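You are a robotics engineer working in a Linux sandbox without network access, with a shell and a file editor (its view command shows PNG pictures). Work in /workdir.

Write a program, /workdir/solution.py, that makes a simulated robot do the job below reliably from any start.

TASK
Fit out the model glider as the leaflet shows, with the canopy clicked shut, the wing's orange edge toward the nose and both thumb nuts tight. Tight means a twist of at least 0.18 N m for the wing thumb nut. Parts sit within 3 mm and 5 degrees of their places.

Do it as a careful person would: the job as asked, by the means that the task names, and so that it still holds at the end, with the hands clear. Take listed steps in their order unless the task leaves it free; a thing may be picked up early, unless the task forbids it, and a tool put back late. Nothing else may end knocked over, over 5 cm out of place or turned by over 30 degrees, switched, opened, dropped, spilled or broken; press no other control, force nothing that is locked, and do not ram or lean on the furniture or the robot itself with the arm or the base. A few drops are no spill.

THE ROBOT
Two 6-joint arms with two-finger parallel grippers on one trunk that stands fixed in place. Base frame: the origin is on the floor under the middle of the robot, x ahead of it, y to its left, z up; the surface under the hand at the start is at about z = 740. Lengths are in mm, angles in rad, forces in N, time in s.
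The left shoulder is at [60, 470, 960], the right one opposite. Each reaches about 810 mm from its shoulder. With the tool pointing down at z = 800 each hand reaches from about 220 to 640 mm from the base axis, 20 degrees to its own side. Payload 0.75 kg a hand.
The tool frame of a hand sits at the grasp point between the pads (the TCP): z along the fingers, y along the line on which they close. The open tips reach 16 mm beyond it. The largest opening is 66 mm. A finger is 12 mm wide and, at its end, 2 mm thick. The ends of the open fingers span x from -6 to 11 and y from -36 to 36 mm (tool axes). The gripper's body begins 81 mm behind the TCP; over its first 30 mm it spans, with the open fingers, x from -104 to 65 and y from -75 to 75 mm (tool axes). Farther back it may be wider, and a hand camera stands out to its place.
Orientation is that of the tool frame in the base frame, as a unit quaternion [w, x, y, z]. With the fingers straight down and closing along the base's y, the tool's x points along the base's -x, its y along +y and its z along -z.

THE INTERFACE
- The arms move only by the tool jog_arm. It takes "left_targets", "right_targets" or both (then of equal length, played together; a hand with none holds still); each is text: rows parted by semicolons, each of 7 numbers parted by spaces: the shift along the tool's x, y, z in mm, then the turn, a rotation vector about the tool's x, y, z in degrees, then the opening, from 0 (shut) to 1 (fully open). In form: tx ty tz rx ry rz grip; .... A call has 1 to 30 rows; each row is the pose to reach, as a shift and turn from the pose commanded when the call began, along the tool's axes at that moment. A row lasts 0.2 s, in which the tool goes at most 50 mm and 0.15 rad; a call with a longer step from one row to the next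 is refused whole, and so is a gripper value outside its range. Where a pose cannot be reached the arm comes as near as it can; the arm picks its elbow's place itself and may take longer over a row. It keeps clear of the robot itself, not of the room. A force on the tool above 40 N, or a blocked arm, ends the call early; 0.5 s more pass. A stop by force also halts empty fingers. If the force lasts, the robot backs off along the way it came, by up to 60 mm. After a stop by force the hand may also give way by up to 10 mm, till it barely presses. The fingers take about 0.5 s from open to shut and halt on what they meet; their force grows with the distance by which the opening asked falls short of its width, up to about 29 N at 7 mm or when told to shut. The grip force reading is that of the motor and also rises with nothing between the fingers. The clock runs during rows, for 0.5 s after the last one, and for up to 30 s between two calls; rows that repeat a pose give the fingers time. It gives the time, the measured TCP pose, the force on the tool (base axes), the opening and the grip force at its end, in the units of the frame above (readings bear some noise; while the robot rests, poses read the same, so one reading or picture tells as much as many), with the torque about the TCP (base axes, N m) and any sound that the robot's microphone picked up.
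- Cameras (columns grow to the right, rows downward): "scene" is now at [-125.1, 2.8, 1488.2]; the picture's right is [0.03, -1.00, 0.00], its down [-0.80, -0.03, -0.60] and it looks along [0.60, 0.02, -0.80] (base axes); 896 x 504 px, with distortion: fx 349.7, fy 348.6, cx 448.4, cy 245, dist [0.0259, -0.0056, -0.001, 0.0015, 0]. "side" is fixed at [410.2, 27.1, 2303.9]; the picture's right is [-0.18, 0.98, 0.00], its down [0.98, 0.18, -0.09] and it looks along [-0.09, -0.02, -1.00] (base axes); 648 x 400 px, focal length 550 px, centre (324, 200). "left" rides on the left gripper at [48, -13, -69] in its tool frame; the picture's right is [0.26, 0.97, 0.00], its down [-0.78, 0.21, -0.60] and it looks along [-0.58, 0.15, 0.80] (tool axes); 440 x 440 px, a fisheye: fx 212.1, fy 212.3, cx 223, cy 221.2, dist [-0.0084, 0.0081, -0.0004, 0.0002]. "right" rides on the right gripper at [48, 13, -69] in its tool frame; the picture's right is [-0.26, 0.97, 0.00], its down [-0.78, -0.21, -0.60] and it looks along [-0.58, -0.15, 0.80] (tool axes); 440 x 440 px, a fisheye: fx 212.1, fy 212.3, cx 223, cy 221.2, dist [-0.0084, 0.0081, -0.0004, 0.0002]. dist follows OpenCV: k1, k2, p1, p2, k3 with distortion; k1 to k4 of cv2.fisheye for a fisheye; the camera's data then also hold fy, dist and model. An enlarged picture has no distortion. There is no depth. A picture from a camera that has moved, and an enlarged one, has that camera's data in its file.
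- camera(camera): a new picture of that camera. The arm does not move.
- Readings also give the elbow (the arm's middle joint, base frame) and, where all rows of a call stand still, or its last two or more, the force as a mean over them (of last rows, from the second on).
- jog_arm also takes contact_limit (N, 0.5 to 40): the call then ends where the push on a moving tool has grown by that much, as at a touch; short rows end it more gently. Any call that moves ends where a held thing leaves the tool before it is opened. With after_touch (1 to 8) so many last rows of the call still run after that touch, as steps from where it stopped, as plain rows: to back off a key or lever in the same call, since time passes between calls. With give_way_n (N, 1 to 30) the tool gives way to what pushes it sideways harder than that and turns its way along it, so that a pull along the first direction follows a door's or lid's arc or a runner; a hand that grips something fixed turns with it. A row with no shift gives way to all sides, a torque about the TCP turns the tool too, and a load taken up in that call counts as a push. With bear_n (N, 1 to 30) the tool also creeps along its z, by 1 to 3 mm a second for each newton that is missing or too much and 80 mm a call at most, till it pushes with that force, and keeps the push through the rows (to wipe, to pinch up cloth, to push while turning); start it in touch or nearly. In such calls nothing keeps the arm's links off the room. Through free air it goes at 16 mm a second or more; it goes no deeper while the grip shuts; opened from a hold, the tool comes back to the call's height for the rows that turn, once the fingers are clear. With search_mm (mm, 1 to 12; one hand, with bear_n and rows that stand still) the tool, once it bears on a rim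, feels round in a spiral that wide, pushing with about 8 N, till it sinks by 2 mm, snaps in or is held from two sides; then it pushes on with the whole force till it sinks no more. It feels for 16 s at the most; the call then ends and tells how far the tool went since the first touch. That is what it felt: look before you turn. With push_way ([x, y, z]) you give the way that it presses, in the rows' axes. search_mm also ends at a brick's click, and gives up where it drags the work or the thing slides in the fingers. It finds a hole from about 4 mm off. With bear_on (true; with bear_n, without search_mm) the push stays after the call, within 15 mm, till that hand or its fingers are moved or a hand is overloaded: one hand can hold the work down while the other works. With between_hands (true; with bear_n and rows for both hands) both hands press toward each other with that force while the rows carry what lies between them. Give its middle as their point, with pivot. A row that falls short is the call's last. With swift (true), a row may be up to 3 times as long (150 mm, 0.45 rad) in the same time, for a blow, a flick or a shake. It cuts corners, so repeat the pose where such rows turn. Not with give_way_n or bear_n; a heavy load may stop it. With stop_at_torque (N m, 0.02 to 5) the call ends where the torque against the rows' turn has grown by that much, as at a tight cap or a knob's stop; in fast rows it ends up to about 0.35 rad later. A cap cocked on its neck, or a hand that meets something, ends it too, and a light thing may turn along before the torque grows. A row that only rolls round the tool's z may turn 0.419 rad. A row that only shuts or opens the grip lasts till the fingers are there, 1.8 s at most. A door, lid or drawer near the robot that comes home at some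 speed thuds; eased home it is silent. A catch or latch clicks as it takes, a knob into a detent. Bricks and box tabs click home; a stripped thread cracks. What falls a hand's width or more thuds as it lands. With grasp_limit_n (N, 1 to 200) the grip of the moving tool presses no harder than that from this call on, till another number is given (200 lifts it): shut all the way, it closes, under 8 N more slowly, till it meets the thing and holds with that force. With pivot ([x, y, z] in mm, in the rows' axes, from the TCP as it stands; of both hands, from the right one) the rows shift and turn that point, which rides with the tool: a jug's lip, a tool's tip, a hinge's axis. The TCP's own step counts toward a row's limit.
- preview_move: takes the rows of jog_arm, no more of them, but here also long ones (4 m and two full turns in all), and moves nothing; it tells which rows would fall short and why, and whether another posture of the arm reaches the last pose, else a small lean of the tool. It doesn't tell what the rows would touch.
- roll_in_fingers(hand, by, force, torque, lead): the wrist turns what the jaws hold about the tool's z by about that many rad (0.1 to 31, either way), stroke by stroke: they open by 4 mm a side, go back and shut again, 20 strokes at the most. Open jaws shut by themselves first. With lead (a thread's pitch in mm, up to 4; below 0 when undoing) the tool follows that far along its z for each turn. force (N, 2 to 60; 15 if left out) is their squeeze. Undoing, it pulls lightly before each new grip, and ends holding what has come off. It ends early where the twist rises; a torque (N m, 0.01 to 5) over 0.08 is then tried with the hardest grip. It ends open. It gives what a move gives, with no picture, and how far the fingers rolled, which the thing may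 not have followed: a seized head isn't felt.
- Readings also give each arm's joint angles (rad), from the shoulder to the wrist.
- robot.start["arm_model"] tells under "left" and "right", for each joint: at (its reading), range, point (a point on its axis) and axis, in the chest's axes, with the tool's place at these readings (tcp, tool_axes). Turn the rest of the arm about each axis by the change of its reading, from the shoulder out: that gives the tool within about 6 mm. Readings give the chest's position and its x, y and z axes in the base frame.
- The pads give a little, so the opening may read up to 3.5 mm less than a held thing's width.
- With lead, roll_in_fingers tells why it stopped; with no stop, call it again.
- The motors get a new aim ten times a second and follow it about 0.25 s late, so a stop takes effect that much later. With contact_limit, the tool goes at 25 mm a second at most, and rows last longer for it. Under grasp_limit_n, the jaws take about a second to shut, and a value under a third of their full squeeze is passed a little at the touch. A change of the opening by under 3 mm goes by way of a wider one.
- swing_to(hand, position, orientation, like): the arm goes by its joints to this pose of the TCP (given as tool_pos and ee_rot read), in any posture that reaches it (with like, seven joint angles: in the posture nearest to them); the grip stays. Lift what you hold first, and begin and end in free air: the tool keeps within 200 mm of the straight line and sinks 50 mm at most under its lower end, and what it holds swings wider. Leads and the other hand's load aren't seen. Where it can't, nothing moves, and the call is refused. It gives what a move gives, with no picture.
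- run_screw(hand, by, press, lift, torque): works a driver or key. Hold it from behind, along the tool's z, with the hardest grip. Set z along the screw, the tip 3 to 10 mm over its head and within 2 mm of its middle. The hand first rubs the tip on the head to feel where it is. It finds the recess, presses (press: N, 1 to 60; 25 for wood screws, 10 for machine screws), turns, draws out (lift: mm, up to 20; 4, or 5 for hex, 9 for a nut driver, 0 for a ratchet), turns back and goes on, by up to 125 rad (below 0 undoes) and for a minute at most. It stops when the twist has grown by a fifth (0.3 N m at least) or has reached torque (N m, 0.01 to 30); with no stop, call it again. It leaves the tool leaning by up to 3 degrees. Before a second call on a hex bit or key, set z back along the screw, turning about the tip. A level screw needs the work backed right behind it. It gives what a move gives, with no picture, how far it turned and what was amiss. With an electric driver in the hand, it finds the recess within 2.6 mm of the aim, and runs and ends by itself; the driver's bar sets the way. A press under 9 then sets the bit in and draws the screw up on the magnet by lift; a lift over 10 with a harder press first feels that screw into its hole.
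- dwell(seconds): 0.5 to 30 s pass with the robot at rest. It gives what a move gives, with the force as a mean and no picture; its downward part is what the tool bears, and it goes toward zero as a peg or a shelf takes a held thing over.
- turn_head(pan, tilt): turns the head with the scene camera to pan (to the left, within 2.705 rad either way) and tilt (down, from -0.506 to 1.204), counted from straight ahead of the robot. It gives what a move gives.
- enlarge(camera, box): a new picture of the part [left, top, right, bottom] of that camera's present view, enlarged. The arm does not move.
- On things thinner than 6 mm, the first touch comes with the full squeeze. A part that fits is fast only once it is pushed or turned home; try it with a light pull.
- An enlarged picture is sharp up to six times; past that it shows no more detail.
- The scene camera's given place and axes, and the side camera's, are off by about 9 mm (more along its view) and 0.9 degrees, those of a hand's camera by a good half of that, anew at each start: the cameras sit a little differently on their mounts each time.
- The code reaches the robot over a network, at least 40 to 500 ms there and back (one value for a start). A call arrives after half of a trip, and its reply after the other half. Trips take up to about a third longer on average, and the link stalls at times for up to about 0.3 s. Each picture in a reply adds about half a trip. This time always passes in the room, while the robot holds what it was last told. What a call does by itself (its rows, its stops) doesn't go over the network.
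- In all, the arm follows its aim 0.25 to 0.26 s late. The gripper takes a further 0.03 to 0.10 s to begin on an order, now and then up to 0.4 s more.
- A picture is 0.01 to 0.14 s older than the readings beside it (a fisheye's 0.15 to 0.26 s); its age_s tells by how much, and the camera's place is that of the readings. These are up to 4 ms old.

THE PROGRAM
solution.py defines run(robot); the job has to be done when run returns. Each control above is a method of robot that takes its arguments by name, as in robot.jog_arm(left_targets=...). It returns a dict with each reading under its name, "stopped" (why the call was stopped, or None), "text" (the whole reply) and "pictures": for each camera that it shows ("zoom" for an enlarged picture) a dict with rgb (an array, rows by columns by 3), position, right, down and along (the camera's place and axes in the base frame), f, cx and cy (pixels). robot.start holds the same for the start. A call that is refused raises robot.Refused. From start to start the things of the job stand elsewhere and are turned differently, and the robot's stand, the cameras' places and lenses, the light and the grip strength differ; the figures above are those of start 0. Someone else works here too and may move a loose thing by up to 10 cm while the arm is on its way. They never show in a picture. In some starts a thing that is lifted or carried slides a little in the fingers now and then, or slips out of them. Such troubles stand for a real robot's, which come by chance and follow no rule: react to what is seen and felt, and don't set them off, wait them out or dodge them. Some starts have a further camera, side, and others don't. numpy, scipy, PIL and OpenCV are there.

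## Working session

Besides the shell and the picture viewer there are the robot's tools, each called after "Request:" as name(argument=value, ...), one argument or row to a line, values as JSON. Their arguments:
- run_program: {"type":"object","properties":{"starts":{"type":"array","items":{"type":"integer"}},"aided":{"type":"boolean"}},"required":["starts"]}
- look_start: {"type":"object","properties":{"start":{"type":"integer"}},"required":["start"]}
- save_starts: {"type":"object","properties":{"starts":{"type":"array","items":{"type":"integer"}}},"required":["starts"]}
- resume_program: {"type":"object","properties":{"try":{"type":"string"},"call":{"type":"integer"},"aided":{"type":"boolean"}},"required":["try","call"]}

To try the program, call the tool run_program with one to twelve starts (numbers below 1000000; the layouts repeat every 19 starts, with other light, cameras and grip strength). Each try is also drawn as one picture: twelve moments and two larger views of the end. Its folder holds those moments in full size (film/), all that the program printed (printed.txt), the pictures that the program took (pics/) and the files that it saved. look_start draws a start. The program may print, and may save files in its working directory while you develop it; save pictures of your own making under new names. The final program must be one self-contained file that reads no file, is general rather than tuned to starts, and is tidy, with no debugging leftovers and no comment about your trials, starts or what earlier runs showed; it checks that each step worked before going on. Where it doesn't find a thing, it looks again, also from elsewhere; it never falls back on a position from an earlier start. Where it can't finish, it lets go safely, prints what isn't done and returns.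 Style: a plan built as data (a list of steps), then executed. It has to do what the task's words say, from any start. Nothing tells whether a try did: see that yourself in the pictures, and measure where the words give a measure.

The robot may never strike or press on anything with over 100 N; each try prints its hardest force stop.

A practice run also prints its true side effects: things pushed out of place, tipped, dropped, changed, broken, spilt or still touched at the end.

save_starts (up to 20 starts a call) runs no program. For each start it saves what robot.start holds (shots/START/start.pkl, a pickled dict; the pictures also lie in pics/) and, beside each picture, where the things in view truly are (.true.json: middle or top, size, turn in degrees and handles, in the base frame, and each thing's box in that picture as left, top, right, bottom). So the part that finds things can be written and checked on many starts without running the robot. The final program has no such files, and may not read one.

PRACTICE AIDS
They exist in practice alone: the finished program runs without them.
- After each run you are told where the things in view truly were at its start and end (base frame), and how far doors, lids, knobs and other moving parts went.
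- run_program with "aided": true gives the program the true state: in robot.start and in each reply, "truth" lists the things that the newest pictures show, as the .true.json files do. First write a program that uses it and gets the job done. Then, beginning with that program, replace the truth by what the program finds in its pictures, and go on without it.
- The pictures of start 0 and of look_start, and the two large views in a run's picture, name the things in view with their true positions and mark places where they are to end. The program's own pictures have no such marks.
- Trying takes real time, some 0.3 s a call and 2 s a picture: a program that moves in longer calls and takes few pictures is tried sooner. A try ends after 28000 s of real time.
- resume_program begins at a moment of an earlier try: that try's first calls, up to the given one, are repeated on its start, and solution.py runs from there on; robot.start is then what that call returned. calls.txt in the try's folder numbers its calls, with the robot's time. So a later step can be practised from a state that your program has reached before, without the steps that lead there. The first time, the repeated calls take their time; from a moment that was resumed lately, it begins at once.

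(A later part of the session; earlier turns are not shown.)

```bash
cd /workdir && cat src/c_vision.py
```

```text
# ---------------------------------------------------------------- pictures

CHANNELS = np.array([[0.33, 0.34, 0.33], [0.9, -0.9, 0.0], [0.0, 0.9, -0.9]], np.float32)


class View:
    """A picture with its lens and the camera's pose in the kit frame."""

    def __init__(self, picture, T=None):
        self.rgb = picture["rgb"]
        self.given = pose(Rotation.from_matrix(np.c_[picture["right"], picture["down"], picture["along"]]).as_matrix(),
                          picture["position"])
        self.T = self.given if T is None else T
        self.focal = np.array([picture["f"], picture.get("fy", picture["f"])], float)
        self.centre = np.array([picture["cx"], picture["cy"]], float) - 0.5
        self.model = picture.get("model")
        self.dist = np.array(picture.get("dist", [0] * 5), float)
        self.size = np.array(self.rgb.shape[1::-1])
        self.signal = cv2.GaussianBlur(self.rgb.astype(np.float32) @ CHANNELS.T, (0, 0), 0.6)
        self.masks = []

    def pixels(self, points):
        """Pixels of points that are given in the camera's frame."""
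        k = self.dist
        if self.model == "fisheye":
            r = np.maximum(np.hypot(points[:, 0], points[:, 1]), 1e-9)
            t = np.arctan2(r, points[:, 2])
            flat = points[:, :2] * (t * np.polyval([k[3], k[2], k[1], k[0], 1], np.minimum(t * t, 2)) / r)[:, None]
        else:
            x, y = np.clip(points[:, :2] / np.maximum(points[:, 2:], 1e-3), -2, 2).T
            r2 = x * x + y * y
            radial = 1 + r2 * (k[0] + r2 * (k[1] + r2 * k[4]))
            flat = np.c_[x * radial + 2 * k[2] * x * y + k[3] * (r2 + 2 * x * x),
                         y * radial + 2 * k[3] * x * y + k[2] * (r2 + 2 * y * y)]
        return flat * self.focal + self.centre

    def project(self, points):
        return self.pixels(apply(inverse(self.T), np.atleast_2d(points)))

    def scale(self, points):
        """Pixels per mm at points of the kit frame."""
        points = apply(inverse(self.T), np.atleast_2d(points))
        distance = np.linalg.norm(points, axis=1)
        return self.focal[0] / distance * (1 if self.model == "fisheye" else (distance / np.maximum(points[:, 2], 1)) ** 1.5)

    def rays(self, pixels):
        """Unit directions through pixels, in the kit frame."""
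        pixels = np.atleast_2d(pixels).astype(float)
        flat = (pixels - self.centre) / self.focal
        for _ in range(4):
            if self.model == "fisheye":
                t = np.maximum(np.linalg.norm(flat, axis=1, keepdims=True), 1e-9)
                ahead = np.c_[flat * np.sin(t) / t, np.cos(t)]
            else:
                ahead = unit(np.c_[flat, np.ones(len(flat))])
            flat = flat + (pixels - self.pixels(ahead)) / self.focal
        return ahead @ self.T[:3, :3].T

    def at_height(self, pixels, z):
        """Where the rays through pixels meet a level plane."""
        rays = self.rays(pixels)
        return self.T[:3, 3] + rays * ((z - self.T[2, 3]) / np.minimum(rays[:, 2], -1e-3))[:, None]

    def shows(self, pixels, margin=3):
        inside = ((pixels > margin) & (pixels < self.size - 1 - margin)).all(1)
        if self.model == "fisheye":
            inside &= np.linalg.norm((pixels - self.centre) / self.focal, axis=1) < FISHEYE_FIELD
        return inside

    def faces(self, points, margin=3):
        """Which points of the kit frame lie within the picture."""
        return self.shows(self.project(points), margin) & ((np.atleast_2d(points) - self.T[:3, 3]) @ self.T[:3, 2] > 10)

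    def read(self, image, pixels):
        pixels = np.asarray(pixels, np.float32)
        grid = pixels if pixels.ndim == 3 else pixels[None]
        values = cv2.remap(image, grid[..., 0], grid[..., 1], cv2.INTER_LINEAR, borderMode=cv2.BORDER_REPLICATE)
        return values if pixels.ndim == 3 else values[0]


Hits = namedtuple("Hits", "depth body solid colour normal")


def cast(eye, rays, bodies):
    """What each ray from the eye meets first. A body number of -1 stands for nothing."""
    count = len(rays)
    hits = Hits(np.full(count, 1e5), np.full(count, -1), np.full(count, -1), np.full((count, 3), np.nan), np.zeros((count, 3)))
    for number, body in enumerate(bodies):
        origin, ways = apply(inverse(body.T), eye), rays @ body.T[:3, :3]
        toward = body.shape.middles - origin
        ahead = ways @ toward.T
        near = ((toward ** 2).sum(1) - ahead ** 2 < body.shape.radii ** 2) & (ahead > -body.shape.radii)
        for k in np.flatnonzero(near.any(0)):
            solid, which = body.shape.solids[k], np.flatnonzero(near[:, k])
            slope = ways[which] @ solid.planes[:, :3].T + 1e-12
            reach = -(solid.planes[:, :3] @ origin + solid.planes[:, 3]) / slope
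            entries = np.where(slope < 0, reach, -np.inf)
            face = entries.argmax(1)
            enter = entries[np.arange(len(which)), face]
            met = (enter > 0) & (enter < np.where(slope > 0, reach, np.inf).min(1)) & (enter < hits.depth[which])
            which = which[met]
            hits.depth[which], hits.body[which], hits.solid[which] = enter[met], number, k
            hits.colour[which] = COLOURS.get(solid.material, np.nan)
            hits.normal[which] = solid.planes[face[met], :3] @ body.T[:3, :3].T
    return hits


class Edges:
    """Points on the edges of one body that a view should show, and the edges found near them."""

    def __init__(self, view, body, bodies, most=400, spacing=3.0):
        self.view, self.body = view, body
        shape = body.shape
        everything = np.arange(len(shape.edge_solid))
        to_camera = inverse(view.T) @ body.T
        eye = inverse(to_camera)[:3, 3]
        starts, ends = shape.along_edges(everything, 0.0), shape.along_edges(everything, 1.0)
        facing = np.einsum("nij,nj->ni", shape.edge_normals, eye - starts) > 0
        pieces = np.flatnonzero((facing[:, 0] != facing[:, 1]) | (facing.all(1) & shape.edge_sharp))
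        a, b = (view.pixels(apply(to_camera, p[pieces])) for p in (starts, ends))
        lengths = np.linalg.norm(b - a, axis=1) * (view.shows(a) | view.shows(b) | view.shows((a + b) / 2))
        total = np.r_[0, np.cumsum(lengths)]
        marks = np.arange(spacing / 2, total[-1], max(spacing, total[-1] / (2 * most)))
        k = np.searchsorted(total, marks) - 1
        self.pieces, self.fraction = pieces[k], (marks - total[k]) / lengths[k]
        self.points = shape.along_edges(self.pieces, self.fraction)
        tangent = unit(ends - starts)[self.pieces]
        self.uv = view.pixels(apply(to_camera, self.points))
        self.tangent = unit(view.pixels(apply(to_camera, self.points + 0.1 * tangent)) - self.uv)
        self.across = self.tangent[:, ::-1] * (1, -1)
        self.range = np.linalg.norm(self.points - eye, axis=1)
        self.contrast = np.zeros((len(marks), 3))
        self.keep(view.shows(self.uv))
        if len(self.uv):
            self.keep_visible(bodies)
        self.keep(np.linspace(0, len(self.uv) - 1, min(most, len(self.uv))).astype(int))
        # On a rounded edge the outline runs where the line of sight grazes it; a crease is blurred.
        normals, outline = shape.edge_normals[self.pieces], ~facing[self.pieces].all(1)
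        middle = normals.sum(1) / (1 + (normals[:, 0] * normals[:, 1]).sum(1, keepdims=True) + 1e-6)
        grazing = np.cross(unit(ends - starts)[self.pieces], self.points - eye)
        outward = np.where(outline[:, None], grazing * (grazing * middle).sum(1, keepdims=True), middle)
        self.points = self.points + shape.fillet * (unit(outward) - middle)
        self.uv = view.pixels(apply(to_camera, self.points))
        self.noise = np.hypot(0.8, np.where(outline, 0.35, 0.35 + 0.3 * shape.fillet) * view.scale(apply(body.T, self.points)))

    def keep(self, which):
        for name in ("pieces", "fraction", "points", "uv", "tangent", "across", "range", "contrast"):
            setattr(self, name, getattr(self, name)[which])

    def keep_visible(self, bodies):
        """Keeps the points that nothing hides and that have unlike surfaces on their two sides."""
        view, count = self.view, len(self.uv)
        sides = np.vstack([self.uv + 0.8 * self.across, self.uv - 0.8 * self.across, self.uv])
        hits = cast(view.T[:3, 3], view.rays(sides), bodies)
        depth, body, solid, colour, normal = (h.reshape(3, count, *h.shape[1:]) for h in hits)
        own = (body[:2] == bodies.index(self.body)) & (solid[:2] == self.body.shape.edge_solid[self.pieces])
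        masked = np.array([b.mask for b in bodies] + [False])[body].any(0)
        lit = np.nan_to_num(colour[:2]) * (0.8 + 0.2 * normal[:2, :, 2:])
        self.contrast = np.where(np.isnan(colour[:2]).any(0), 0, lit[0] - lit[1]) @ CHANNELS.T
        # Steel mirrors its surroundings, so there is no telling how bright it is.
        self.contrast[(colour[:2] == COLOURS["steel"]).all(2).any(0), 0] = 0
        unlike = (~(colour[0] == colour[1]).all(1) & ((solid[0] != solid[1]) | (body[0] != body[1]))
                  | ((normal[0] * normal[1]).sum(1) < 0.7) | (np.abs(depth[0] - depth[1]) > 4))
        dark = (colour[:2].max(2) < 60).all(0)
        self.keep(own.any(0) & ~masked & ~dark & unlike & (depth[2] > self.range - 0.7))

    def search(self, reach):
        """Finds up to four steps in the picture across each point, within reach pixels."""
        offsets = np.arange(-reach - 1.0, reach + 1.1, 0.5)
        line = self.uv[:, None] + self.across[:, None] * offsets[:, None]
        profile = sum(self.view.read(self.view.signal, line + s * self.tangent[:, None]) for s in (-1.3, 0, 1.3)) / 3
        slope = profile[:, 2:] - profile[:, :-2]
        size = np.linalg.norm(slope, axis=2)
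        expected = np.linalg.norm(self.contrast, axis=1, keepdims=True)
        agreement = np.einsum("nkc,nc->nk", unit(slope), unit(self.contrast))
        merit = np.where(expected > 45, np.clip(0.4 + agreement, 0, 1), 0.8) * size
        left, mid, right = size[:, :-2], size[:, 1:-1], size[:, 2:]
        merit = np.where((mid >= left) & (mid > right), merit[:, 1:-1], 0)
        place = offsets[2:-2] + 0.25 * np.clip((right - left) / np.maximum(2 * mid - left - right, 1e-6), -1, 1)
        best = np.argsort(-merit, axis=1)[:, :4]
        merit = np.take_along_axis(merit, best, 1)
        strength = merit ** 2 / (merit ** 2 + np.maximum(5, 0.08 * expected) ** 2) * (merit / (merit[:, :1] + 1e-6)) ** 0.25
        return np.take_along_axis(place, best, 1), np.where(merit > 2.5, strength, 0) * np.where(expected > 45, 1, 0.8)

    def slopes(self, unknowns):
        """How the points move across their edges, in pixels, with the twist of each unknown."""
        points = apply(self.body.T, self.points)
        moves = np.stack([((self.view.project(points + 0.05 * axis) - self.uv) * self.across).sum(1) for axis in (X, Y, Z)], 1) / 0.05
        return np.hstack([((self.body in u.things) - (self.view in u.things))
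                          * np.c_[moves, np.cross(points - u.things[0].T[:3, 3], moves)] for u in unknowns])

    def matches(self):
        """For each point, how well it lies on an edge of the picture."""
        if not len(self.uv):
            return np.zeros(0)
        found, strength = self.search(3)
        return (strength / (1 + (found / (1.5 * self.noise[:, None])) ** 2) ** 2).max(1)

    def support(self):
        """The share of the expected edges that the picture shows."""
        weights = np.where(np.linalg.norm(self.contrast, axis=1) > 45, 1, 0.5)
        return float(self.matches() @ weights / max(weights.sum(), 10))


class Gradients:
    """A blurred map of the edges in a view, over which the outline of a body can be slid."""

    def __init__(self, view, cell):
        self.view = view
        blurred = cv2.GaussianBlur(view.signal, (0, 0), 0.6 * cell)
        self.maps = [cv2.Sobel(blurred, cv2.CV_32F, *order) * (cell / 4) for order in ((1, 0), (0, 1))]
        self.offsets = cell * np.mgrid[-12:13, -12:13].reshape(2, -1).T

    def slide(self, edges):
        """How well the edges match at best, and the offset in pixels at which they do."""
        if len(edges.uv) < 10:
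            return 0.0, np.zeros(2)
        slopes = np.stack([self.view.read(m, edges.uv[:, None] + self.offsets) for m in self.maps], 1)
        across, along = (np.einsum("na,nakc->nkc", np.float32(way), slopes) for way in (edges.across, edges.tangent))
        clear = np.linalg.norm(edges.contrast, axis=1) > 45
        agreement = np.einsum("nkc,nc->nk", unit(across), np.float32(unit(edges.contrast)))
        strength, aside = (across ** 2).sum(2), (along ** 2).sum(2)
        merit = strength / (strength + 8 * aside + 12 ** 2) * np.where(clear[:, None], np.clip(0.4 + agreement, 0, 1), 1)
        scores = np.average(merit, 0, np.where(clear, 1, 0.5))
        return float(scores.max()), self.offsets[scores.argmax()]


Unknown = namedtuple("Unknown", "things prior information")


def spread(shift_mm, turn_deg, axes=np.eye(3)):
    """The information matrix of a pose that is known to about so many mm and degrees along given axes."""
    both = np.kron(np.eye(2), axes[:3, :3])
    return both @ np.diag(np.r_[np.broadcast_to(shift_mm, 3), np.broadcast_to(turn_deg, 3) * DEG] ** -2.0) @ both.T


def unknown(things, information):
    """Views or bodies that move as one, expected where the first of them is now."""
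    return Unknown(things, things[0].T.copy(), information)


class Matching:
    """The task of laying edge points on the edges found near them, linear in the twists of the unknowns.

    Priors have long tails, so that a clear picture can overrule them.
    """
    OVERLAP = 4.0

    def __init__(self, edges, unknowns, reach):
        self.reach = reach
        self.found, self.strength = (np.vstack(a).astype(np.float32) for a in zip(*(e.search(reach) for e in edges)))
        self.slopes = np.vstack([e.slopes(unknowns) for e in edges])
        self.noise = np.concatenate([e.noise for e in edges]).astype(np.float32)
        self.home = np.concatenate([twist_between(u.things[0].T, u.prior) for u in unknowns])
        self.information = block_diag(*[u.information for u in unknowns])

    def nearest(self, steps, tolerance, some=slice(None)):
        """For each step and point: the distance to the likeliest edge, its closeness, and its worth."""
        apart = self.found[some] - (steps @ self.slopes[some].T).astype(np.float32)[..., None]
        closeness = 1 / (1 + (apart / np.maximum(tolerance, self.noise[some])[:, None]) ** 2)
        worth = self.strength[some] * closeness
        best = worth.argmax(2)[..., None]
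        return [np.take_along_axis(a, best, 2)[..., 0] for a in (apart, closeness, worth)]

    def surprise(self, steps):
        away = steps - self.home
        return (away @ self.information * away).reshape(len(steps), -1, 6).sum(2)

    def score(self, steps, tolerance, some=slice(None)):
        worth = self.nearest(steps, tolerance, some)[2].mean(1) * len(self.noise) / (2 * self.OVERLAP)
        return worth - 5 * np.log1p(self.surprise(steps) / 4).sum(1)

    def starts(self, count):
        """The best of many random steps that keep the points within reach."""
        random = np.random.default_rng(0)
        within = self.slopes.T @ self.slopes / len(self.slopes) / (0.6 * self.reach) ** 2
        steps = np.vstack([random.standard_normal((400, len(within))) @ np.linalg.cholesky(np.linalg.inv(self.information / wide + within)).T
                           for wide in (1, 3, 9)])
        some = slice(None, None, len(self.noise) // 200 + 1)
        return steps[np.argsort(-self.score(steps, self.reach / 5, some))[:count]]

    def solve(self, tries):
        """The best twists of the unknowns, and the information that the edges give about them."""
        steps = np.zeros((1, len(self.home)))
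        if tries:
            steps = np.vstack([steps, self.starts(tries)])
        for tolerance in np.geomspace(max(self.reach / 4, 1.5), self.reach / 12, 7).astype(np.float32):
            apart, closeness, worth = self.nearest(steps, tolerance)
            weighted = self.slopes.T * (worth * closeness / np.maximum(tolerance, self.noise) ** 2 / self.OVERLAP)[:, None]
            seen = weighted @ self.slopes
            prior = self.information * np.repeat(np.minimum(1, 10 / (4 + self.surprise(steps))), 6, 1)[..., None]
            steps = steps + np.linalg.solve(seen + prior, weighted @ apart[..., None] + prior @ (self.home - steps)[..., None])[..., 0]
        best = self.score(steps, tolerance).argmax()
        return steps[best], seen[best]


def fit(sights, unknowns, reaches, tries=16):
    """Moves the unknowns till the bodies' edges lie on those in the pictures.

    A sight is a view, the bodies whose edges count in it, and all bodies that may hide them.
    Returns the information that the pictures gave about the unknowns.
    """
    seen = np.zeros((6 * len(unknowns),) * 2)
    for reach in reaches:
        edges = [Edges(view, body, bodies) for view, counted, bodies in sights for body in counted]
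        edges = [e for e in edges if len(e.uv)]
        if not edges:
            break
        step, seen = Matching(edges, unknowns, reach).solve(tries if reach > 4 else 0)
        for u, twist in zip(unknowns, step.reshape(-1, 6)):
            pivot = shift(u.things[0].T[:3, 3])
            motion = nudge(pivot, twist) @ inverse(pivot)
            for thing in u.things:
                thing.T = motion @ thing.T
    return seen
```

```bash
cd /workdir && cat src/d_arm.py
```

```text
# ---------------------------------------------------------------- arms

UPPER_ARM = np.array([59.55, 0, 300])
FOREARM = 300.0
WRIST_TO_TCP = 199.7
SHOULDER = {"left": np.array([60, 470, 960.0]), "right": np.array([60, -470, 960.0])}
JOINT_SIGNS = {"left": np.array([-1, 1, 1, -1, 1, -1]), "right": np.ones(6)}
# The elbow is kept bent and the wrist away from its singular posture, inside the joints' true ranges.
JOINT_LOW = np.array([-1.3, -1.0, 0.5, -1.9, 0.35, -2.95])
JOINT_HIGH = np.array([1.7, 1.15, 2.55, 1.9, 2.12, 2.95])
# How far a joint sags, how far it trails a slow command because of friction, and how its moves scatter.
SAG = np.array([0, 20, 10, 0, 0, 0]) / 1000
TRAIL = np.array([5.5, 12, 6.5, 2, 1.5, 4]) / 1000
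SCATTER = np.array([1.4, 2, 2.8, 1.8, 2.2, 2.5]) / 1000
# Joints that keep still best when their command is in the middle of the friction's dead band.
CENTRED = np.array([True, False, True, False, False, False])
JOINT_SETS = np.array(list(itertools.product((0, 1), repeat=6)))
FULL_GAP = 66.0


def spin(axis, angles):
    """Rotations about the y (1) or z (2) axis by an array of angles."""
    R = np.zeros(np.shape(angles) + (3, 3))
    i, j = (axis + 1) % 3, (axis + 2) % 3
    R[..., axis, axis] = 1
    R[..., i, i] = R[..., j, j] = np.cos(angles)
    R[..., j, i] = np.sin(angles)
    R[..., i, j] = -R[..., j, i]
    return R


def forward(side, joints):
    """TCP poses and elbow places in the base frame, for one set of joint angles or for many."""
    q = np.moveaxis(joints * JOINT_SIGNS[side], -1, 0)
    upper = spin(2, q[0]) @ spin(1, q[1])
    fore = upper @ spin(1, q[2])
    elbow = SHOULDER[side] + upper @ UPPER_ARM
    T = np.zeros(q.shape[1:] + (4, 4))
    T[..., :3, :3] = fore @ spin(2, q[3]) @ spin(1, q[4]) @ spin(2, q[5])
    T[..., :3, 3] = elbow + FOREARM * fore[..., 2] + WRIST_TO_TCP * T[..., :3, 2]
    T[..., 3, 3] = 1
    return T, elbow


def backward(side, T):
    """Joint angles for TCP poses in the base frame. For poses out of reach the arm points at them."""
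    x, y, z = np.moveaxis(T[..., :3, 3] - WRIST_TO_TCP * T[..., :3, 2] - SHOULDER[side], -1, 0)
    length, lead = np.linalg.norm(UPPER_ARM), np.arctan2(UPPER_ARM[0], UPPER_ARM[2])
    bend = np.arccos(np.clip((x * x + y * y + z * z - length ** 2 - FOREARM ** 2) / (2 * length * FOREARM), -1, 0.98))
    waist = np.arctan2(y, x)
    lift = np.arctan2(np.hypot(x, y), z) - np.arctan2(FOREARM * np.sin(bend), length + FOREARM * np.cos(bend))
    M = np.swapaxes(spin(2, waist) @ spin(1, lift + bend), -1, -2) @ T[..., :3, :3]
    wrist = np.arctan2(M[..., 1, 2], M[..., 0, 2]), np.arccos(np.clip(M[..., 2, 2], -1, 1)), np.arctan2(M[..., 2, 1], -M[..., 2, 0])
    return np.stack([waist, lift - lead, bend + lead, *wrist], -1) * JOINT_SIGNS[side]


def joint_room(joints):
    """How far, in rad, joint angles stay from the nearest limit."""
    return np.minimum(joints - JOINT_LOW, JOINT_HIGH - joints).min(-1)


def screw(twist):
    return pose(rotation(twist[3:]), twist[:3])


class Calibration:
    """A Kalman filter over what stands between an arm's readings and its true pose in the kit frame.

    The state holds the base's error, the joints' offsets, their play at the present posture and the
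    error of the camera's mount.
    """
    BASE, OFFSETS, PLAY, MOUNT = (slice(k, k + 6) for k in range(0, 24, 6))
    PLAY_SPREAD = np.array([1.2, 1.5, 2, 3, 3, 3]) / 1000

    def __init__(self, side, base, mount):
        self.side, self.first_base, self.mount = side, base, mount
        self.state = np.zeros(24)
        self.covariance = np.diag(np.r_[16, 16, 5, np.array([0.4, 0.4, 1.2, 1, 1.2, 1.2, 2.5, 2.5, 2.5]) * DEG,
                                        self.PLAY_SPREAD, 0.3, 0.3, 0.4, np.full(3, 0.35 * DEG)] ** 2)

    def base(self):
        return screw(self.state[self.BASE]) @ self.first_base

    def offsets(self):
        return self.state[self.OFFSETS] + self.state[self.PLAY]

    def hand(self, joints):
        return self.base() @ forward(self.side, joints + self.offsets())[0] @ TIP

    def joints(self, T):
        return backward(self.side, inverse(self.base()) @ T @ inverse(TIP)) - self.offsets()

    def camera_in_hand(self):
        return screw(self.state[self.MOUNT]) @ self.mount

    def camera(self, joints):
        return self.hand(joints) @ self.camera_in_hand()

    def slopes(self, joints):
        here, state, columns = self.camera(joints), self.state, []
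        for step in np.eye(24) * 1e-5:
            self.state = state + step
            columns.append(twist_between(here, self.camera(joints)) / 1e-5)
        self.state = state
        return np.array(columns).T

    def doubt(self, joints):
        """The covariance of the camera's pose."""
        J = self.slopes(joints)
        return J @ self.covariance @ J.T

    def moved(self, distance):
        """The play of the joints is drawn anew as they move by so many rad."""
        kept = np.ones(24)
        kept[self.PLAY] = np.exp(-0.03 - distance / 0.3)
        self.state = self.state * kept
        self.covariance = self.covariance * np.outer(kept, kept)
        self.covariance[self.PLAY, self.PLAY] += np.diag(self.PLAY_SPREAD ** 2 * (1 - kept[self.PLAY] ** 2))

    def learn(self, joints, camera, covariance):
        """Takes in where the camera was seen to be, as a fit that began from this filter's belief."""
        change = twist_between(self.camera(joints), camera)
        self.covariance = self.covariance * max(1, (4 + change @ np.linalg.solve(self.doubt(joints), change)) / 10)
        for _ in range(2):
            J = self.slopes(joints)
            gain = self.covariance @ J.T @ np.linalg.inv(J @ self.covariance @ J.T)
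            self.state = self.state + gain @ twist_between(self.camera(joints), camera)
        self.covariance = self.covariance - gain @ (J @ self.covariance @ J.T - covariance) @ gain.T


class Trouble(Exception):
    """Something went otherwise than planned."""


class Hand:
    """One arm with its gripper. Joint angles are as read; poses are true ones in the kit frame.

    The arm takes only moves relative to its last command, so the hand keeps a belief about that
    command, its aim, and corrects it whenever the readings show how far the joints trail.
    """

    def __init__(self, robot, side, sounds):
        self.robot, self.side, self.sounds = robot, side, sounds
        self.calibration = None
        self.holding = self.hold = None
        self.hold_support = self.held_gap = 0.0
        self.take_readings(robot.start)
        self.given_mount = inverse(self.read_pose) @ View(robot.start["pictures"][side]).given
        self.set_lead(np.zeros(6))
        self.opening = FULL_GAP

    def take_readings(self, reply):
        def reading(name):
            return np.array(reply[f"{self.side}_{name}"], float)
        self.read_pose = pose(Rotation.from_quat(np.roll(reading("ee_rot"), -1)).as_matrix(), reading("tool_pos"))
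        self.joints = np.delete(reading("joint angles"), 2)
        self.joints[:3] = backward(self.side, pose(forward(self.side, self.joints)[0], self.read_pose[:3, 3]))[:3]
        self.gap = float(reading("finger_gap"))
        self.force = reading("mean force" if f"{self.side}_mean force" in reply else "wrist_force")
        self.torque = reading("wrist_torque")

    def pose(self):
        return self.calibration.hand(self.joints)

    def held_pose(self):
        return self.pose() @ self.hold

    def as_read(self, way):
        """A direction of the kit frame in the base axes of the readings."""
        return self.read_pose[:3, :3] @ self.pose()[:3, :3].T @ way

    def resistance(self, way):
        """The force that the hand meets along a direction."""
        return float(-self.force @ self.as_read(way))

    def lead(self):
        return backward(self.side, self.aim) + SAG - self.joints

    def set_lead(self, lead):
        self.aim = forward(self.side, self.joints - SAG + lead)[0]

    def note_trailing(self, planned, moved):
        """Corrects the aim after a move in free air, where the joints that moved trail as planned."""
        lead, followed = self.lead(), moved * np.sign(planned) > 0.0015
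        expected = np.where(followed, planned, np.clip(lead, -TRAIL, TRAIL))
        trust = np.minimum(np.where(followed, 0.3, 0.6) + np.abs(moved).max() / 0.15, 1)
        self.set_lead(lead + trust * (expected - lead))

    def call(self, tool, **arguments):
        """Runs a tool that moves this arm. Returns why it was stopped, if it was."""
        before = self.joints
        reply = getattr(self.robot, tool)(**arguments)
        self.take_readings(reply)
        self.calibration.moved(np.abs(self.joints - before))
        self.sounds += re.findall(r"\w+", str(reply.get("heard", "")))
        if reply["stopped"] or tool != "jog_arm" or "bear_n" in arguments:
            self.set_lead(np.zeros(6))
        return reply["stopped"]

    def command(self, aims, opening=None, rest=0, **options):
        """Plays commanded TCP poses as rows. The grip changes with the first of them."""
        self.opening = self.opening if opening is None else float(np.clip(opening, 0, FULL_GAP))
        aims = list(aims) + [aims[-1]] * rest
        for first in range(0, len(aims), 30):
            batch = aims[first:first + 30]
            stopped = self.jog([np.r_[D[:3, 3], rotvec(D)] for D in inverse(self.aim) @ batch], **options)
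            if stopped:
                return stopped
        return None

    def jog(self, twists, **options):
        """Plays shifts and turns from the aim, along its own axes."""
        rows = [np.r_[twist[:3], twist[3:] / DEG, self.opening / FULL_GAP] for twist in twists]
        self.aim = self.aim @ screw(twists[-1])
        return self.call("jog_arm", **{f"{self.side}_targets": "; ".join(" ".join(f"{v:.3f}" for v in row) for row in rows)}, **options)

    def roll(self, angle, sink=0.0, step=0.25, **options):
        """Turns the hand about its own axis while it goes forward by sink."""
        shares = np.linspace(0, 1, min(int(abs(angle) / step) + 2, 30))[1:]
        return self.jog([np.array([0, 0, sink, 0, 0, angle]) * share for share in (*shares, 1)], **options)

    def roll_angle(self):
        return self.joints[5] * JOINT_SIGNS[self.side][5]

    def rows_through(self, commands, step):
        """Evenly spaced poses along a path of joint angles, none too far from the one before."""
        marks = np.linspace(0, len(commands) - 1, 20 * (len(commands) - 1) + 1)
        fine = np.stack([np.interp(marks, np.arange(len(commands)), q) for q in np.transpose(commands)], 1)
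        T = forward(self.side, fine)[0]
        turns = np.linalg.norm(np.diff(T[:, :3, :3], axis=0), axis=(1, 2)) / np.sqrt(2)
        effort = np.r_[0, np.cumsum(np.maximum(np.linalg.norm(np.diff(T[:, :3, 3], axis=0), axis=1) / step, turns / 0.135))]
        rows = np.linspace(0, effort[-1], int(effort[-1]) + 2)[1:]
        return list(forward(self.side, np.stack([np.interp(rows, effort, q) for q in fine.T], 1))[0])

    def follow(self, *legs, step=45.0, free=True, **options):
        """Goes along paths of joint angles, leading each joint by what it sags and trails."""
        rows, before, commands = [], self.joints, [backward(self.side, self.aim)]
        lead = np.clip(self.lead(), -TRAIL, TRAIL)
        for leg in legs:
            commands = commands[-1:]
            for after in leg:
                lead = np.where(np.abs(after - before) > 0.002, np.sign(after - before) * TRAIL * (1 if step < 10 else 0.8), lead)
                commands += [before + 0.1 * (after - before) - SAG + lead, after - SAG + lead]
                before = after
            rows += self.rows_through(commands, step)
        start = self.joints
        stopped = self.command(rows, **options)
        if free and not stopped:
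            moved = np.abs(self.joints - start)
            self.note_trailing(lead, np.sign(lead) * moved * (moved > 0.004))
        return stopped

    def line(self, start, end):
        """Joint angles along a straight line."""
        twist = twist_between(start, end)
        count = int(max(np.linalg.norm(twist[:3]) / 20, np.linalg.norm(twist[3:]) / 0.1)) + 1
        return self.calibration.joints(np.array([nudge(start, twist * (k + 1) / count) for k in range(count)]))

    def go(self, *targets, **options):
        legs = [self.line(a, b) for a, b in zip((self.pose(),) + targets, targets)]
        if joint_room(np.vstack(legs)).min() < -0.25:
            raise Trouble(f"the {self.side} hand can't reach that far")
        return self.follow(*legs, **options)

    def miss(self, target, way):
        """The twist to a target, weighted by what matters on a move along the way, and the weights."""
        along = np.outer(way, way)
        weights = block_diag(np.eye(3) - 0.6 * along, (0.4 * np.eye(3) + 0.3 * along) / DEG)
        return weights @ twist_between(self.pose(), target), weights

    def creep(self, target, way=Z, free=True):
        """A small exact move. Joints whose scatter would do more harm than good stay still. Tells whether any moved."""
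        miss, weights = self.miss(target, way)
        here, lead = self.pose(), self.lead()
        J = weights @ np.array([twist_between(here, T) for T in self.calibration.hand(self.joints + 1e-5 * np.eye(6))]).T / 1e-5
        changes = np.linalg.pinv(J * JOINT_SETS[:, None]) @ miss * JOINT_SETS
        doubts = (0.7 * SCATTER + 0.06 * np.abs(np.sign(changes) * TRAIL - lead) + 0.04 * np.abs(changes)) * JOINT_SETS
        change = changes[(((changes @ J.T - miss) ** 2).sum(1) + ((doubts * np.linalg.norm(J, axis=0)) ** 2).sum(1)).argmin()]
        if not change.any():
            return False
        start, lead = self.joints, np.where(change, np.sign(change) * TRAIL, lead * ~CENTRED)
        commands = [backward(self.side, self.aim), start + 0.2 * change - SAG + lead, start + change - SAG + lead]
        if not self.command(self.rows_through(commands, 3 if free else 2), rest=1 if free else 2) and free:
            self.note_trailing(lead, (self.joints - start) * (change != 0))
        return True

    def settle(self, target, way=Z, within=0.8, tries=3):
        """Creeps on till the readings put the hand at the target."""
        for _ in range(tries):
            if np.linalg.norm(self.miss(target, way)[0]) < within or not self.creep(target, way):
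                break

    def push(self, way, distance, **options):
        """Moves the command on along a direction, whatever the hand meets."""
        steps = np.linspace(0, distance, int(abs(distance) / 2) + 2)[1:]
        return self.command([shift(self.as_read(way) * s) @ self.aim for s in steps], rest=2, **options)

    def relax(self):
        """Takes the load off a hand that leans on something, without moving it."""
        self.command(self.rows_through([backward(self.side, self.aim), self.joints - SAG], 4), rest=1)

    def grip(self, opening, **options):
        return self.command([self.aim], opening=opening, **options)
```

```bash
cd /workdir && cat src/e_parts.py src/f_world.py
```

```text
# ---------------------------------------------------------------- parts and the ways to hold them

def spins(count):
    return np.array([turn(Z, 2 * np.pi * k / count) for k in range(count)])


def half_turns(centre):
    return np.array([np.eye(4)] + [shift(centre) @ turn(axis, np.pi) @ shift(-np.array(centre)) for axis in (X, Y, Z)])


Grasp = namedtuple("Grasp", "hand width cost")


def fan(point, across, width, cost=0.0, tips=(0, 0, 0)):
    """Grasps that close along one line of a part, with the fingers coming from every side.

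    The fingertips are off the point by tips, in the hand's axes.
    """
    first = np.cross(across, Z if abs(across[2]) < 0.5 else X)
    ways = [rotation(across * angle) @ first for angle in np.arange(0, 360, 7.5) * DEG]
    return [Grasp(pose(np.c_[np.cross(y, z), y, z], point) @ shift(tips), width, cost) for z in ways for y in (across, -across)]


class Kind:
    """A kind of part: its looks, its symmetries, the sides it can rest on and the ways to grasp it.

    The rests are directions in the part that may point up, each with the cost of setting it down so.
    The mix-ups are turns after which the part looks nearly the same. The leans are further directions
    that may point up when it leans on something.
    """

    def __init__(self, shape, paint, symmetries, rests, grasps, mix_ups=(), leans=()):
        self.shape, self.paint, self.symmetries, self.rests = shape, paint, symmetries, rests
        self.round = len(symmetries) > 12
        self.centre = (shape.corners.min(0) + shape.corners.max(0)) / 2
        self.radius = np.linalg.norm(shape.corners - self.centre, axis=1).max()
        self.stances = [up for up, _ in rests] + [unit(np.array(up, float)) for up in leans]
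        self.mix_ups = [shift(self.centre) @ T @ shift(-self.centre) for T in mix_ups]
        self.skin = shape.along_edges(np.arange(len(shape.edge_solid)), 0.0)
        self.skin = self.skin[np.unique((self.skin / 5).round(), axis=0, return_index=True)[1]]
        kept, seen = [], set()
        for grasp in grasps:
            if key(grasp.hand) not in seen and shape.depth_inside(apply(grasp.hand, BODY_SKIN), 5) <= 0:
                kept.append(grasp)
                seen.update(key(T) for T in symmetries @ grasp.hand)
        self.grasps = kept

    def yaws(self, up, step):
        """The headings that differ for the part when it rests with a direction up."""
        return np.arange(0, 6.28 / (self.symmetries[:, :3, :3] @ up @ up > 0.99).sum(), step)

    def resting(self, up, yaw, x, y, floor):
        """The pose in which the part rests on a floor with its middle over a point."""
        T = turn(Z, yaw) @ pose(swing_onto(up, Z)) @ shift(-self.centre)
        return shift(x, y, floor - apply(T, self.shape.corners)[:, 2].min()) @ T

    def nearest(self, T, to):
        """Of the poses that look like T, the one that is turned least from another pose."""
        if self.round:
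            return pose(swing_onto(to[:3, 2], T[:3, 2]) @ to[:3, :3], T[:3, 3])
        alike = T @ self.symmetries
        return alike[np.einsum("nij,ij->n", alike[:, :3, :3], to[:3, :3]).argmax()]

    def oddness(self, T):
        """A handicap for a pose in which the part hardly ever lies."""
        return 0.06 * (self.radius > 40 and self.symmetries[:, 2, 2].min() > 0 and T[2, 2] < 0.7)

    def differ(self, A, B, shift_mm=6.0, turn_deg=20.0):
        """Whether the part looks different at two poses."""
        twist = twist_between(self.nearest(A, B) @ shift(self.centre), B @ shift(self.centre))
        return np.linalg.norm(twist[:3]) > shift_mm or np.linalg.norm(twist[3:]) > turn_deg * DEG


def key(T):
    return tuple((T[:3].ravel() + 1e-4).round(2))


def block_kind(paint, length):
    centre = (0, 0, 12)
    grasps = [g for across, width in ((X, 26), (Y, length), (Z, 24)) for g in fan(centre, across, width, tips=(0, 0, -1))]
    quarters = [turn(axis, 90 * DEG) for axis in (X, Y, Z)] + [turn(unit(X + Y + Z), angle * DEG) for angle in (120, 240)]
    mix_ups = {24: quarters[1:3], 28: quarters, 40: quarters[1:2]}[length]
    symmetries, rests = half_turns(centre), [(Z, 0), (X, 0), (Y, 0)]
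    if length == 24:
        symmetries, rests = np.vstack([symmetries, symmetries @ shift(centre) @ quarters[0] @ shift(0, 0, -12)]), rests[:2]
    return Kind(block(paint, length), paint, symmetries, rests, grasps, mix_ups)


ONE = np.eye(4)[None]
KINDS = {
    "ballast": block_kind("gold", 24),
    "battery": block_kind("blue", 40),
    "logger": block_kind("green", 28),
    "canopy": Kind(CANOPY, "black", spins(2), [(Z, 0), (X, 1), (-Z, 1)],
                   fan((0, 0, 15), X, 40) + fan((0, 18, 15), X, 40, 0.3) + fan((0, 0, 16), Z, 32, 0.5),
                   [turn(Y, angle * DEG) for angle in (90, 180, 270)]),
    "nose": Kind(NOSE, "orange", spins(24), [(Z, 0), (X, 3)], fan((0, 0, 13), X, 32, tips=(0, 0, 2))),
    "tailplane": Kind(TAILPLANE, "white", half_turns((0, 0, 4)), [(Z, 0)],
                      fan((0, 0, 4), Y, 46, tips=(0, 0, 1.5)) + fan((20, 0, 4), Y, 46, 0.4, tips=(0, 0, 1.5))),
    "fin": Kind(FIN, "orange", ONE, [(Z, 1), (X, 0), (-X, 0)],
                fan((0, 0, 6), X, 13) + fan((0, -8, 40), X, 6.5, 1.5) + fan((0, 0, 7), Y, 46, 1)),
    "wing": Kind(WING, "orange", ONE, [(Z, 0), (-Z, 9)],
                 [g for x in (0, -20, 20, -40, 40) for g in fan((x, 0, 4.5), Y, 56, (x / 35) ** 2, tips=(0, 0, 1.5))]),
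    "nut": Kind(NUT, "red", spins(24), [(Z, 0), (-Z, 0), (X, 1.5)], fan((0, 0, 10), X, 25.5, tips=(0, 0, 1)), [turn(X, np.pi)], [X + Z, X - Z]),
    "sensor": Kind(SENSOR, "steel", spins(6), [(Z, 1.5), (Y, 0)],
                   fan((0, 0, 14), Y, 17, tips=(0, 0, 1)) + fan((0, 0, 15), X, 19.5, 1, tips=(0, 0, 2)),
                   leans=[(0, 3, 1), (0, 3, -1), (3, 0, 1), (3, 0, -1)]),
}


# Where the kit's holders keep a part. These are the first places to look at.
HOLDERS = {"wing": shift(-100, 0, 10) @ turn(Z, 90 * DEG), "tailplane": shift(40, -270, 10),
           "fin": shift(75, -370, 0), "nose": shift(90, 322, 34) @ turn(X, -90 * DEG)}


class Part(Body):
    """One part of the kit. Its pose is None as long as it hasn't been found."""

    def __init__(self, name, T=None):
        self.name, self.kind = name, KINDS[name]
        super().__init__(self.kind.shape, T)
        self.seat = None
        self.holder = HOLDERS.get(name)
        self.last_seen = np.array([0, -330 if name in ("nut", "sensor") else 330, 0.0]) if self.holder is None else self.holder[:3, 3]

    def middle(self):
        return apply(self.T, self.kind.centre)

    def in_holder(self):
        return self.name in HOLDERS and not self.kind.differ(self.T, HOLDERS[self.name])

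    def lose(self, near):
        self.T, self.seat, self.last_seen = None, None, near * (1, 1, 0)


# A seat is a part's pose on the fuselage. The part slides home along its own z, over the depth. It is let go
# when it has the rest to go, or else pushed on by the overrun. The spot is where fingertips can press it
# home, in the part's frame. The props are places where the other hand can hold the glider down meanwhile.
Seat = namedtuple("Seat", "name T depth rest overrun spot props", defaults=(0, 2, None, ()))


# ---------------------------------------------------------------- clearance

class Relief:
    """The height of everything that a hand must stay above, as maps over the kit frame."""
    CELL = 2.0
    CORNER = np.array([-560, -800])
    SIZE = np.array([500, 800])
    GROWTH = (1, 2, 6)

    def __init__(self, bodies, base):
        x, y = np.meshgrid(*[c + self.CELL * (np.arange(n) + 0.5) for c, n in zip(self.CORNER, self.SIZE)], indexing="ij")
        height = np.full(x.shape, -BOARD_THICKNESS, np.float32)
        # The leaflet and other people's things stand behind the board.
        behind = x - BOARD_HALF[0] - 85
        height[behind > 0] = np.minimum(60 + 1.5 * behind[behind > 0], 270)
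        # Higher benches with tall things on them flank the table.
        for region, top in (((y < -545) | (y > 745), 112), ((y < -635) | (y < -562) & (np.abs(x + 140) < 45), 285)):
            height[region] = np.maximum(height[region], top)
        ahead, left = np.moveaxis(apply(inverse(base), np.stack([x, y, 0 * x], -1))[..., :2], -1, 0)
        from_shoulder = np.hypot(ahead - SHOULDER["left"][0], np.abs(left) - SHOULDER["left"][1])
        for region, top in ((ahead < 172, 835), (from_shoulder < 105, 850), (from_shoulder < 80, 1010)):
            height[region] = np.maximum(height[region], top + base[2, 3])
        for body in bodies:
            for solid in body.shape.solids:
                rows, columns = self.cells(apply(body.T, solid.corners))
                patch = slice(rows.min(), rows.max() + 1), slice(columns.min(), columns.max() + 1)
                height[patch] = np.maximum(height[patch], solid.top(body.T, x[patch], y[patch]))
        self.maps = [cv2.dilate(height, cv2.getStructuringElement(cv2.MORPH_ELLIPSE, (2 * n + 1,) * 2)) for n in self.GROWTH]

    def cells(self, points):
        cells = np.clip(((points[..., :2] - self.CORNER) / self.CELL).astype(int), 0, self.SIZE - 1)
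        return cells[..., 0], cells[..., 1]

    def above(self, poses, points, growth):
        """For each pose, how high the lowest of the points is over the relief."""
        moved = points.astype(np.float32) @ np.swapaxes(poses[:, :3, :3], 1, 2).astype(np.float32) + poses[:, None, :3, 3].astype(np.float32)
        return (moved[..., 2] - self.maps[growth][self.cells(moved)]).min(1)

    def clearance(self, poses, gap):
        """Room under a hand whose fingers move between the given openings, beyond what it needs."""
        def both(points):
            return np.vstack([(points + (0, g / 2, 0)) * (1, side, 1) for g in np.ravel(gap) for side in (-1, 1)])
        return np.minimum.reduce([self.above(poses, both(FINGER_SKIN), 0),
                                  self.above(poses, both(SHANK_SKIN), 1) - 1,
                                  self.above(poses, BODY_SKIN, 2) - 4])
# ---------------------------------------------------------------- keeping track of the work

class World:
    """Where the board, the fuselage, the parts and the hands are believed to be."""
    FUSELAGE_FLOOR = spread((0.6, 0.6, 0.03), (0.03, 0.03, 0.25))

    def __init__(self, robot):
        self.robot = robot
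        self.sounds = []
        self.hands = {side: Hand(robot, side, self.sounds) for side in ("left", "right")}
        self.table, self.board = Body(TABLE, np.eye(4)), Body(BOARD, np.eye(4))
        self.fuselage = Body(FUSELAGE, shift(10, 0, 0))
        self.fuselage_doubt = np.linalg.inv(spread((8, 8, 0.03), (0.03, 0.03, 3)))
        self.parts = [Part(name) for name in KINDS for _ in range(2 if name in ("nut", "sensor") else 1)]
        self.base = self.seen = None

    def other(self, hand):
        return self.hands["left" if hand.side == "right" else "right"]

    def held(self):
        return [hand.holding for hand in self.hands.values() if hand.holding]

    def glider(self):
        return [self.fuselage] + [part for part in self.parts if part.seat]

    def seat_pose(self, seat, out=0.0):
        return self.fuselage.T @ seat.T @ shift(0, 0, out)

    def standing(self, *but):
        """All bodies at rest whose places are known."""
        away = self.held() + list(but)
        return [self.board, self.fuselage] + [p for p in self.parts if p.T is not None and p not in away]

    def relief(self, *but):
        return Relief(self.standing(*but), self.base)

    def disturb(self, shift_mm=1.5, turn_deg=1.0):
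        """Notes that the glider has been touched and may have slid."""
        self.fuselage_doubt = self.fuselage_doubt + np.linalg.inv(spread((shift_mm, shift_mm, 1e-3), (1e-3, 1e-3, turn_deg)))

    def scenery(self, view, *more):
        """The bodies in a view; the fingers in it only hide things."""
        return [self.table] + self.standing(*more) + view.masks + list(more)

    def support(self, body, view):
        return Edges(view, body, self.scenery(view, *([body] if isinstance(body, Part) else []))).support()

    def find_board(self, picture):
        """Finds the board in a picture of the scene camera and sets up the kit frame. Tells whether it did."""
        view, top, cell = View(picture), TABLE_HEIGHT + BOARD_THICKNESS, 5
        colour = view.rgb.astype(np.float32) + 12
        yellow = np.clip((colour[..., 1] - colour[..., 2]) / colour.sum(2), 0, 0.15)
        grid = np.mgrid[-450:451:cell, -800:801:cell].transpose(1, 2, 0)
        pattern = np.pad(np.ones(2 * BOARD_HALF // cell, np.float32), 6)
        found = []
        for yaw in np.arange(-45, 46, 2.5) * DEG:
            frame = shift(450, 0, top) @ turn(Z, yaw)
            pixels = view.project(apply(frame, np.c_[grid.reshape(-1, 2), np.zeros(grid.size // 2)]))
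            match = cv2.matchTemplate(view.read(yellow, pixels.reshape(grid.shape)), pattern, cv2.TM_CCOEFF_NORMED)
            corner = np.unravel_index(match.argmax(), match.shape)
            found.append((match.max(), frame @ shift(*(grid[corner] + (np.array(pattern.shape) - 1) * cell / 2), 0)))
        view.T = inverse(max(found, key=lambda f: f[0])[1]) @ view.given
        fit([(view, [self.board, self.fuselage], self.scenery(view))], [unknown([view], spread((25, 25, 10), (1, 1, 2)))], (10, 6, 4, 3))
        if self.support(self.board, view) < 0.3:
            return False
        # The board lies level on the table, whatever the error of the camera's mount.
        seen = view.given @ inverse(view.T)
        eye = view.given[:3, 3]
        place = eye + (seen[:3, 3] - eye) * (top - eye[2]) / (seen[2, 3] - eye[2])
        self.base = inverse(pose(turn(Z, rotvec(seen)[2]), place))
        for side, hand in self.hands.items():
            hand.calibration = Calibration(side, self.base, inverse(TIP) @ hand.given_mount)
        return True

    @staticmethod
    def find_fingers(hand, views):
        """Finds where the camera truly sits on a hand, from the outline of the open fingers."""
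        fingers = Body(finger_pair(hand.gap, FINGER), np.eye(4))
        bodies = [fingers, Body(finger_pair(hand.gap, *KNUCKLE), np.eye(4), mask=True), Body(BACKDROP, np.eye(4))]
        given = inverse(TIP) @ hand.given_mount
        for view in views:
            view.T = given
        fit([(view, [fingers], bodies) for view in views], [unknown(views, spread((4, 4, 8), 0.4, given))], (35, 20, 8, 3))
        hand.calibration.mount = views[0].T
        return max(Edges(view, fingers, bodies).support() for view in views) > 0.6

    def snap(self, hand):
        """Takes a picture with a hand's camera."""
        view = View(self.robot.camera(camera=hand.side)["pictures"][hand.side])
        hand.read_pose = view.given @ inverse(hand.given_mount)
        hand.joints = backward(hand.side, hand.read_pose)
        return view

    def zoom(self, hand, view, point, span):
        """An enlarged picture of the surroundings of a point in the hand's present view."""
        half = np.clip(view.focal[0] * np.arctan(span / np.linalg.norm(point - view.T[:3, 3])), 37, 115)
        middle = np.clip(view.project(point)[0], half, view.size - half)
        box = [int(v) for v in np.r_[middle - half, middle + half]]
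        close = View(self.robot.enlarge(camera=hand.side, box=box)["pictures"]["zoom"])
        close.T, close.masks = view.T @ inverse(view.given) @ close.given, view.masks
        return close

    def look(self, hand, view=None):
        """Learns from pictures where the hand, the glider and the part in the fingers are."""
        view, calibration, part = view or self.snap(hand), hand.calibration, hand.holding
        view.T = calibration.camera(hand.joints)
        view.masks = [Body(finger_pair(hand.gap, FINGER, *KNUCKLE), hand.pose(), mask=True), Body(PLATFORM, self.base, mask=True)]
        views = [view]
        if part:
            part.T = hand.held_pose()
            views.append(self.zoom(hand, view, part.middle(), min(part.kind.radius + 15, 75)))
            self.fit_hold(hand, views)
            view.masks.append(Body(part.shape, hand.held_pose(), mask=True))
        covariance = self.track(views, calibration.doubt(hand.joints))
        calibration.learn(hand.joints, view.T, covariance)
        if part:
            part.T = hand.held_pose()
        return view

    def glider_support(self, view):
        """How well a view bears out the glider's pose; None if it shows too little of the glider."""
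        matches = np.concatenate([Edges(view, body, self.scenery(view)).matches() for body in self.glider()])
        return matches.mean() if len(matches) > 120 else None

    def track(self, views, doubt):
        """As fit_views, with a second and wider try if the glider doesn't seem to be where it was."""
        things, results = views + views[0].masks + self.glider(), []
        before, fuselage_doubt = [thing.T for thing in things], self.fuselage_doubt
        for handicap in (0, 0.1):
            covariance = self.fit_views(views, doubt)
            self.seen = self.glider_support(views[0])
            results.append(((self.seen or 0) - handicap, self.seen, covariance, self.fuselage_doubt, [thing.T for thing in things]))
            if self.seen is None or self.seen > 0.38:
                break
            self.fuselage_doubt = fuselage_doubt
            self.disturb(15, 6)
            for thing, T in zip(things, before):
                thing.T = T
        _, self.seen, covariance, self.fuselage_doubt, poses = max(results, key=lambda r: r[0])
        for thing, T in zip(things, poses):
            thing.T = T
        return covariance

    def fit_views(self, views, doubt):
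        """Fits the camera and the glider to a picture and its enlargements. Returns the covariance of the camera's pose."""
        view, glider = views[0], self.glider()
        unknowns = [unknown(views + view.masks, np.linalg.inv(doubt)), unknown(glider, np.linalg.inv(self.fuselage_doubt))]
        near = max(view.T[2, 3] - 50, 90)
        blur = view.focal[0] * np.sqrt(np.trace(doubt[:3, :3] + self.fuselage_doubt[:3, :3]) / near ** 2 + np.trace(doubt[3:, 3:]))
        reaches = (45, 25, 12, 5, 3) if blur > 12 else (22, 8, 3) if blur > 5 else (12, 5, 3)
        sights = [(each, [self.board] + glider, self.scenery(each)) for each in views]
        seen = fit(sights[:1], unknowns, reaches)
        if len(views) > 1:
            seen = fit(sights, unknowns, (9, 4))
        covariance = np.linalg.inv(seen + block_diag(*[u.information for u in unknowns]))
        self.fuselage_doubt = np.diag(np.maximum(np.diag(covariance[6:, 6:]), 1 / np.diag(self.FUSELAGE_FLOOR)))
        return covariance[:6, :6]

    def fit_hold(self, hand, views):
        """Measures how the held part sits between the fingers, allowing that it has slid."""
        part, T, results = hand.holding, hand.pose(), []
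        sights = [(view, [part], self.scenery(view, part)) for view in views]
        for doubt, first, reaches, handicap in ((((1.0, 0.6, 1.0), (1.2, 2, 0.8)), (), (16, 7, 3), 0),
                                                (((4, 1, 4), (3, 10, 3)), (), (45, 20, 8, 3), 0.05),
                                                (((6, 1, 6), (3, 15, 3)), (35, 16), (25, 10, 4), 0.05)):
            part.T = T @ hand.hold
            unknowns = [unknown([Body(None, T), part], spread(*doubt, T))]
            fit(sights[:1], unknowns, first)
            fit(sights, unknowns, reaches)
            results.append((self.support(part, views[-1]) - handicap, inverse(T) @ part.T))
            if results[-1][0] > 0.78:
                break
        hand.hold_support, hand.hold = max(results, key=lambda r: r[0])

    def fit_part(self, part, view, information, reaches):
        """Fits a part that stands still to a picture. Returns how well the picture bears it out."""
        fit([(view, [part], self.scenery(view, part))], [unknown([Body(None, shift(part.middle())), part], information)], reaches)
        return self.support(part, view)
```

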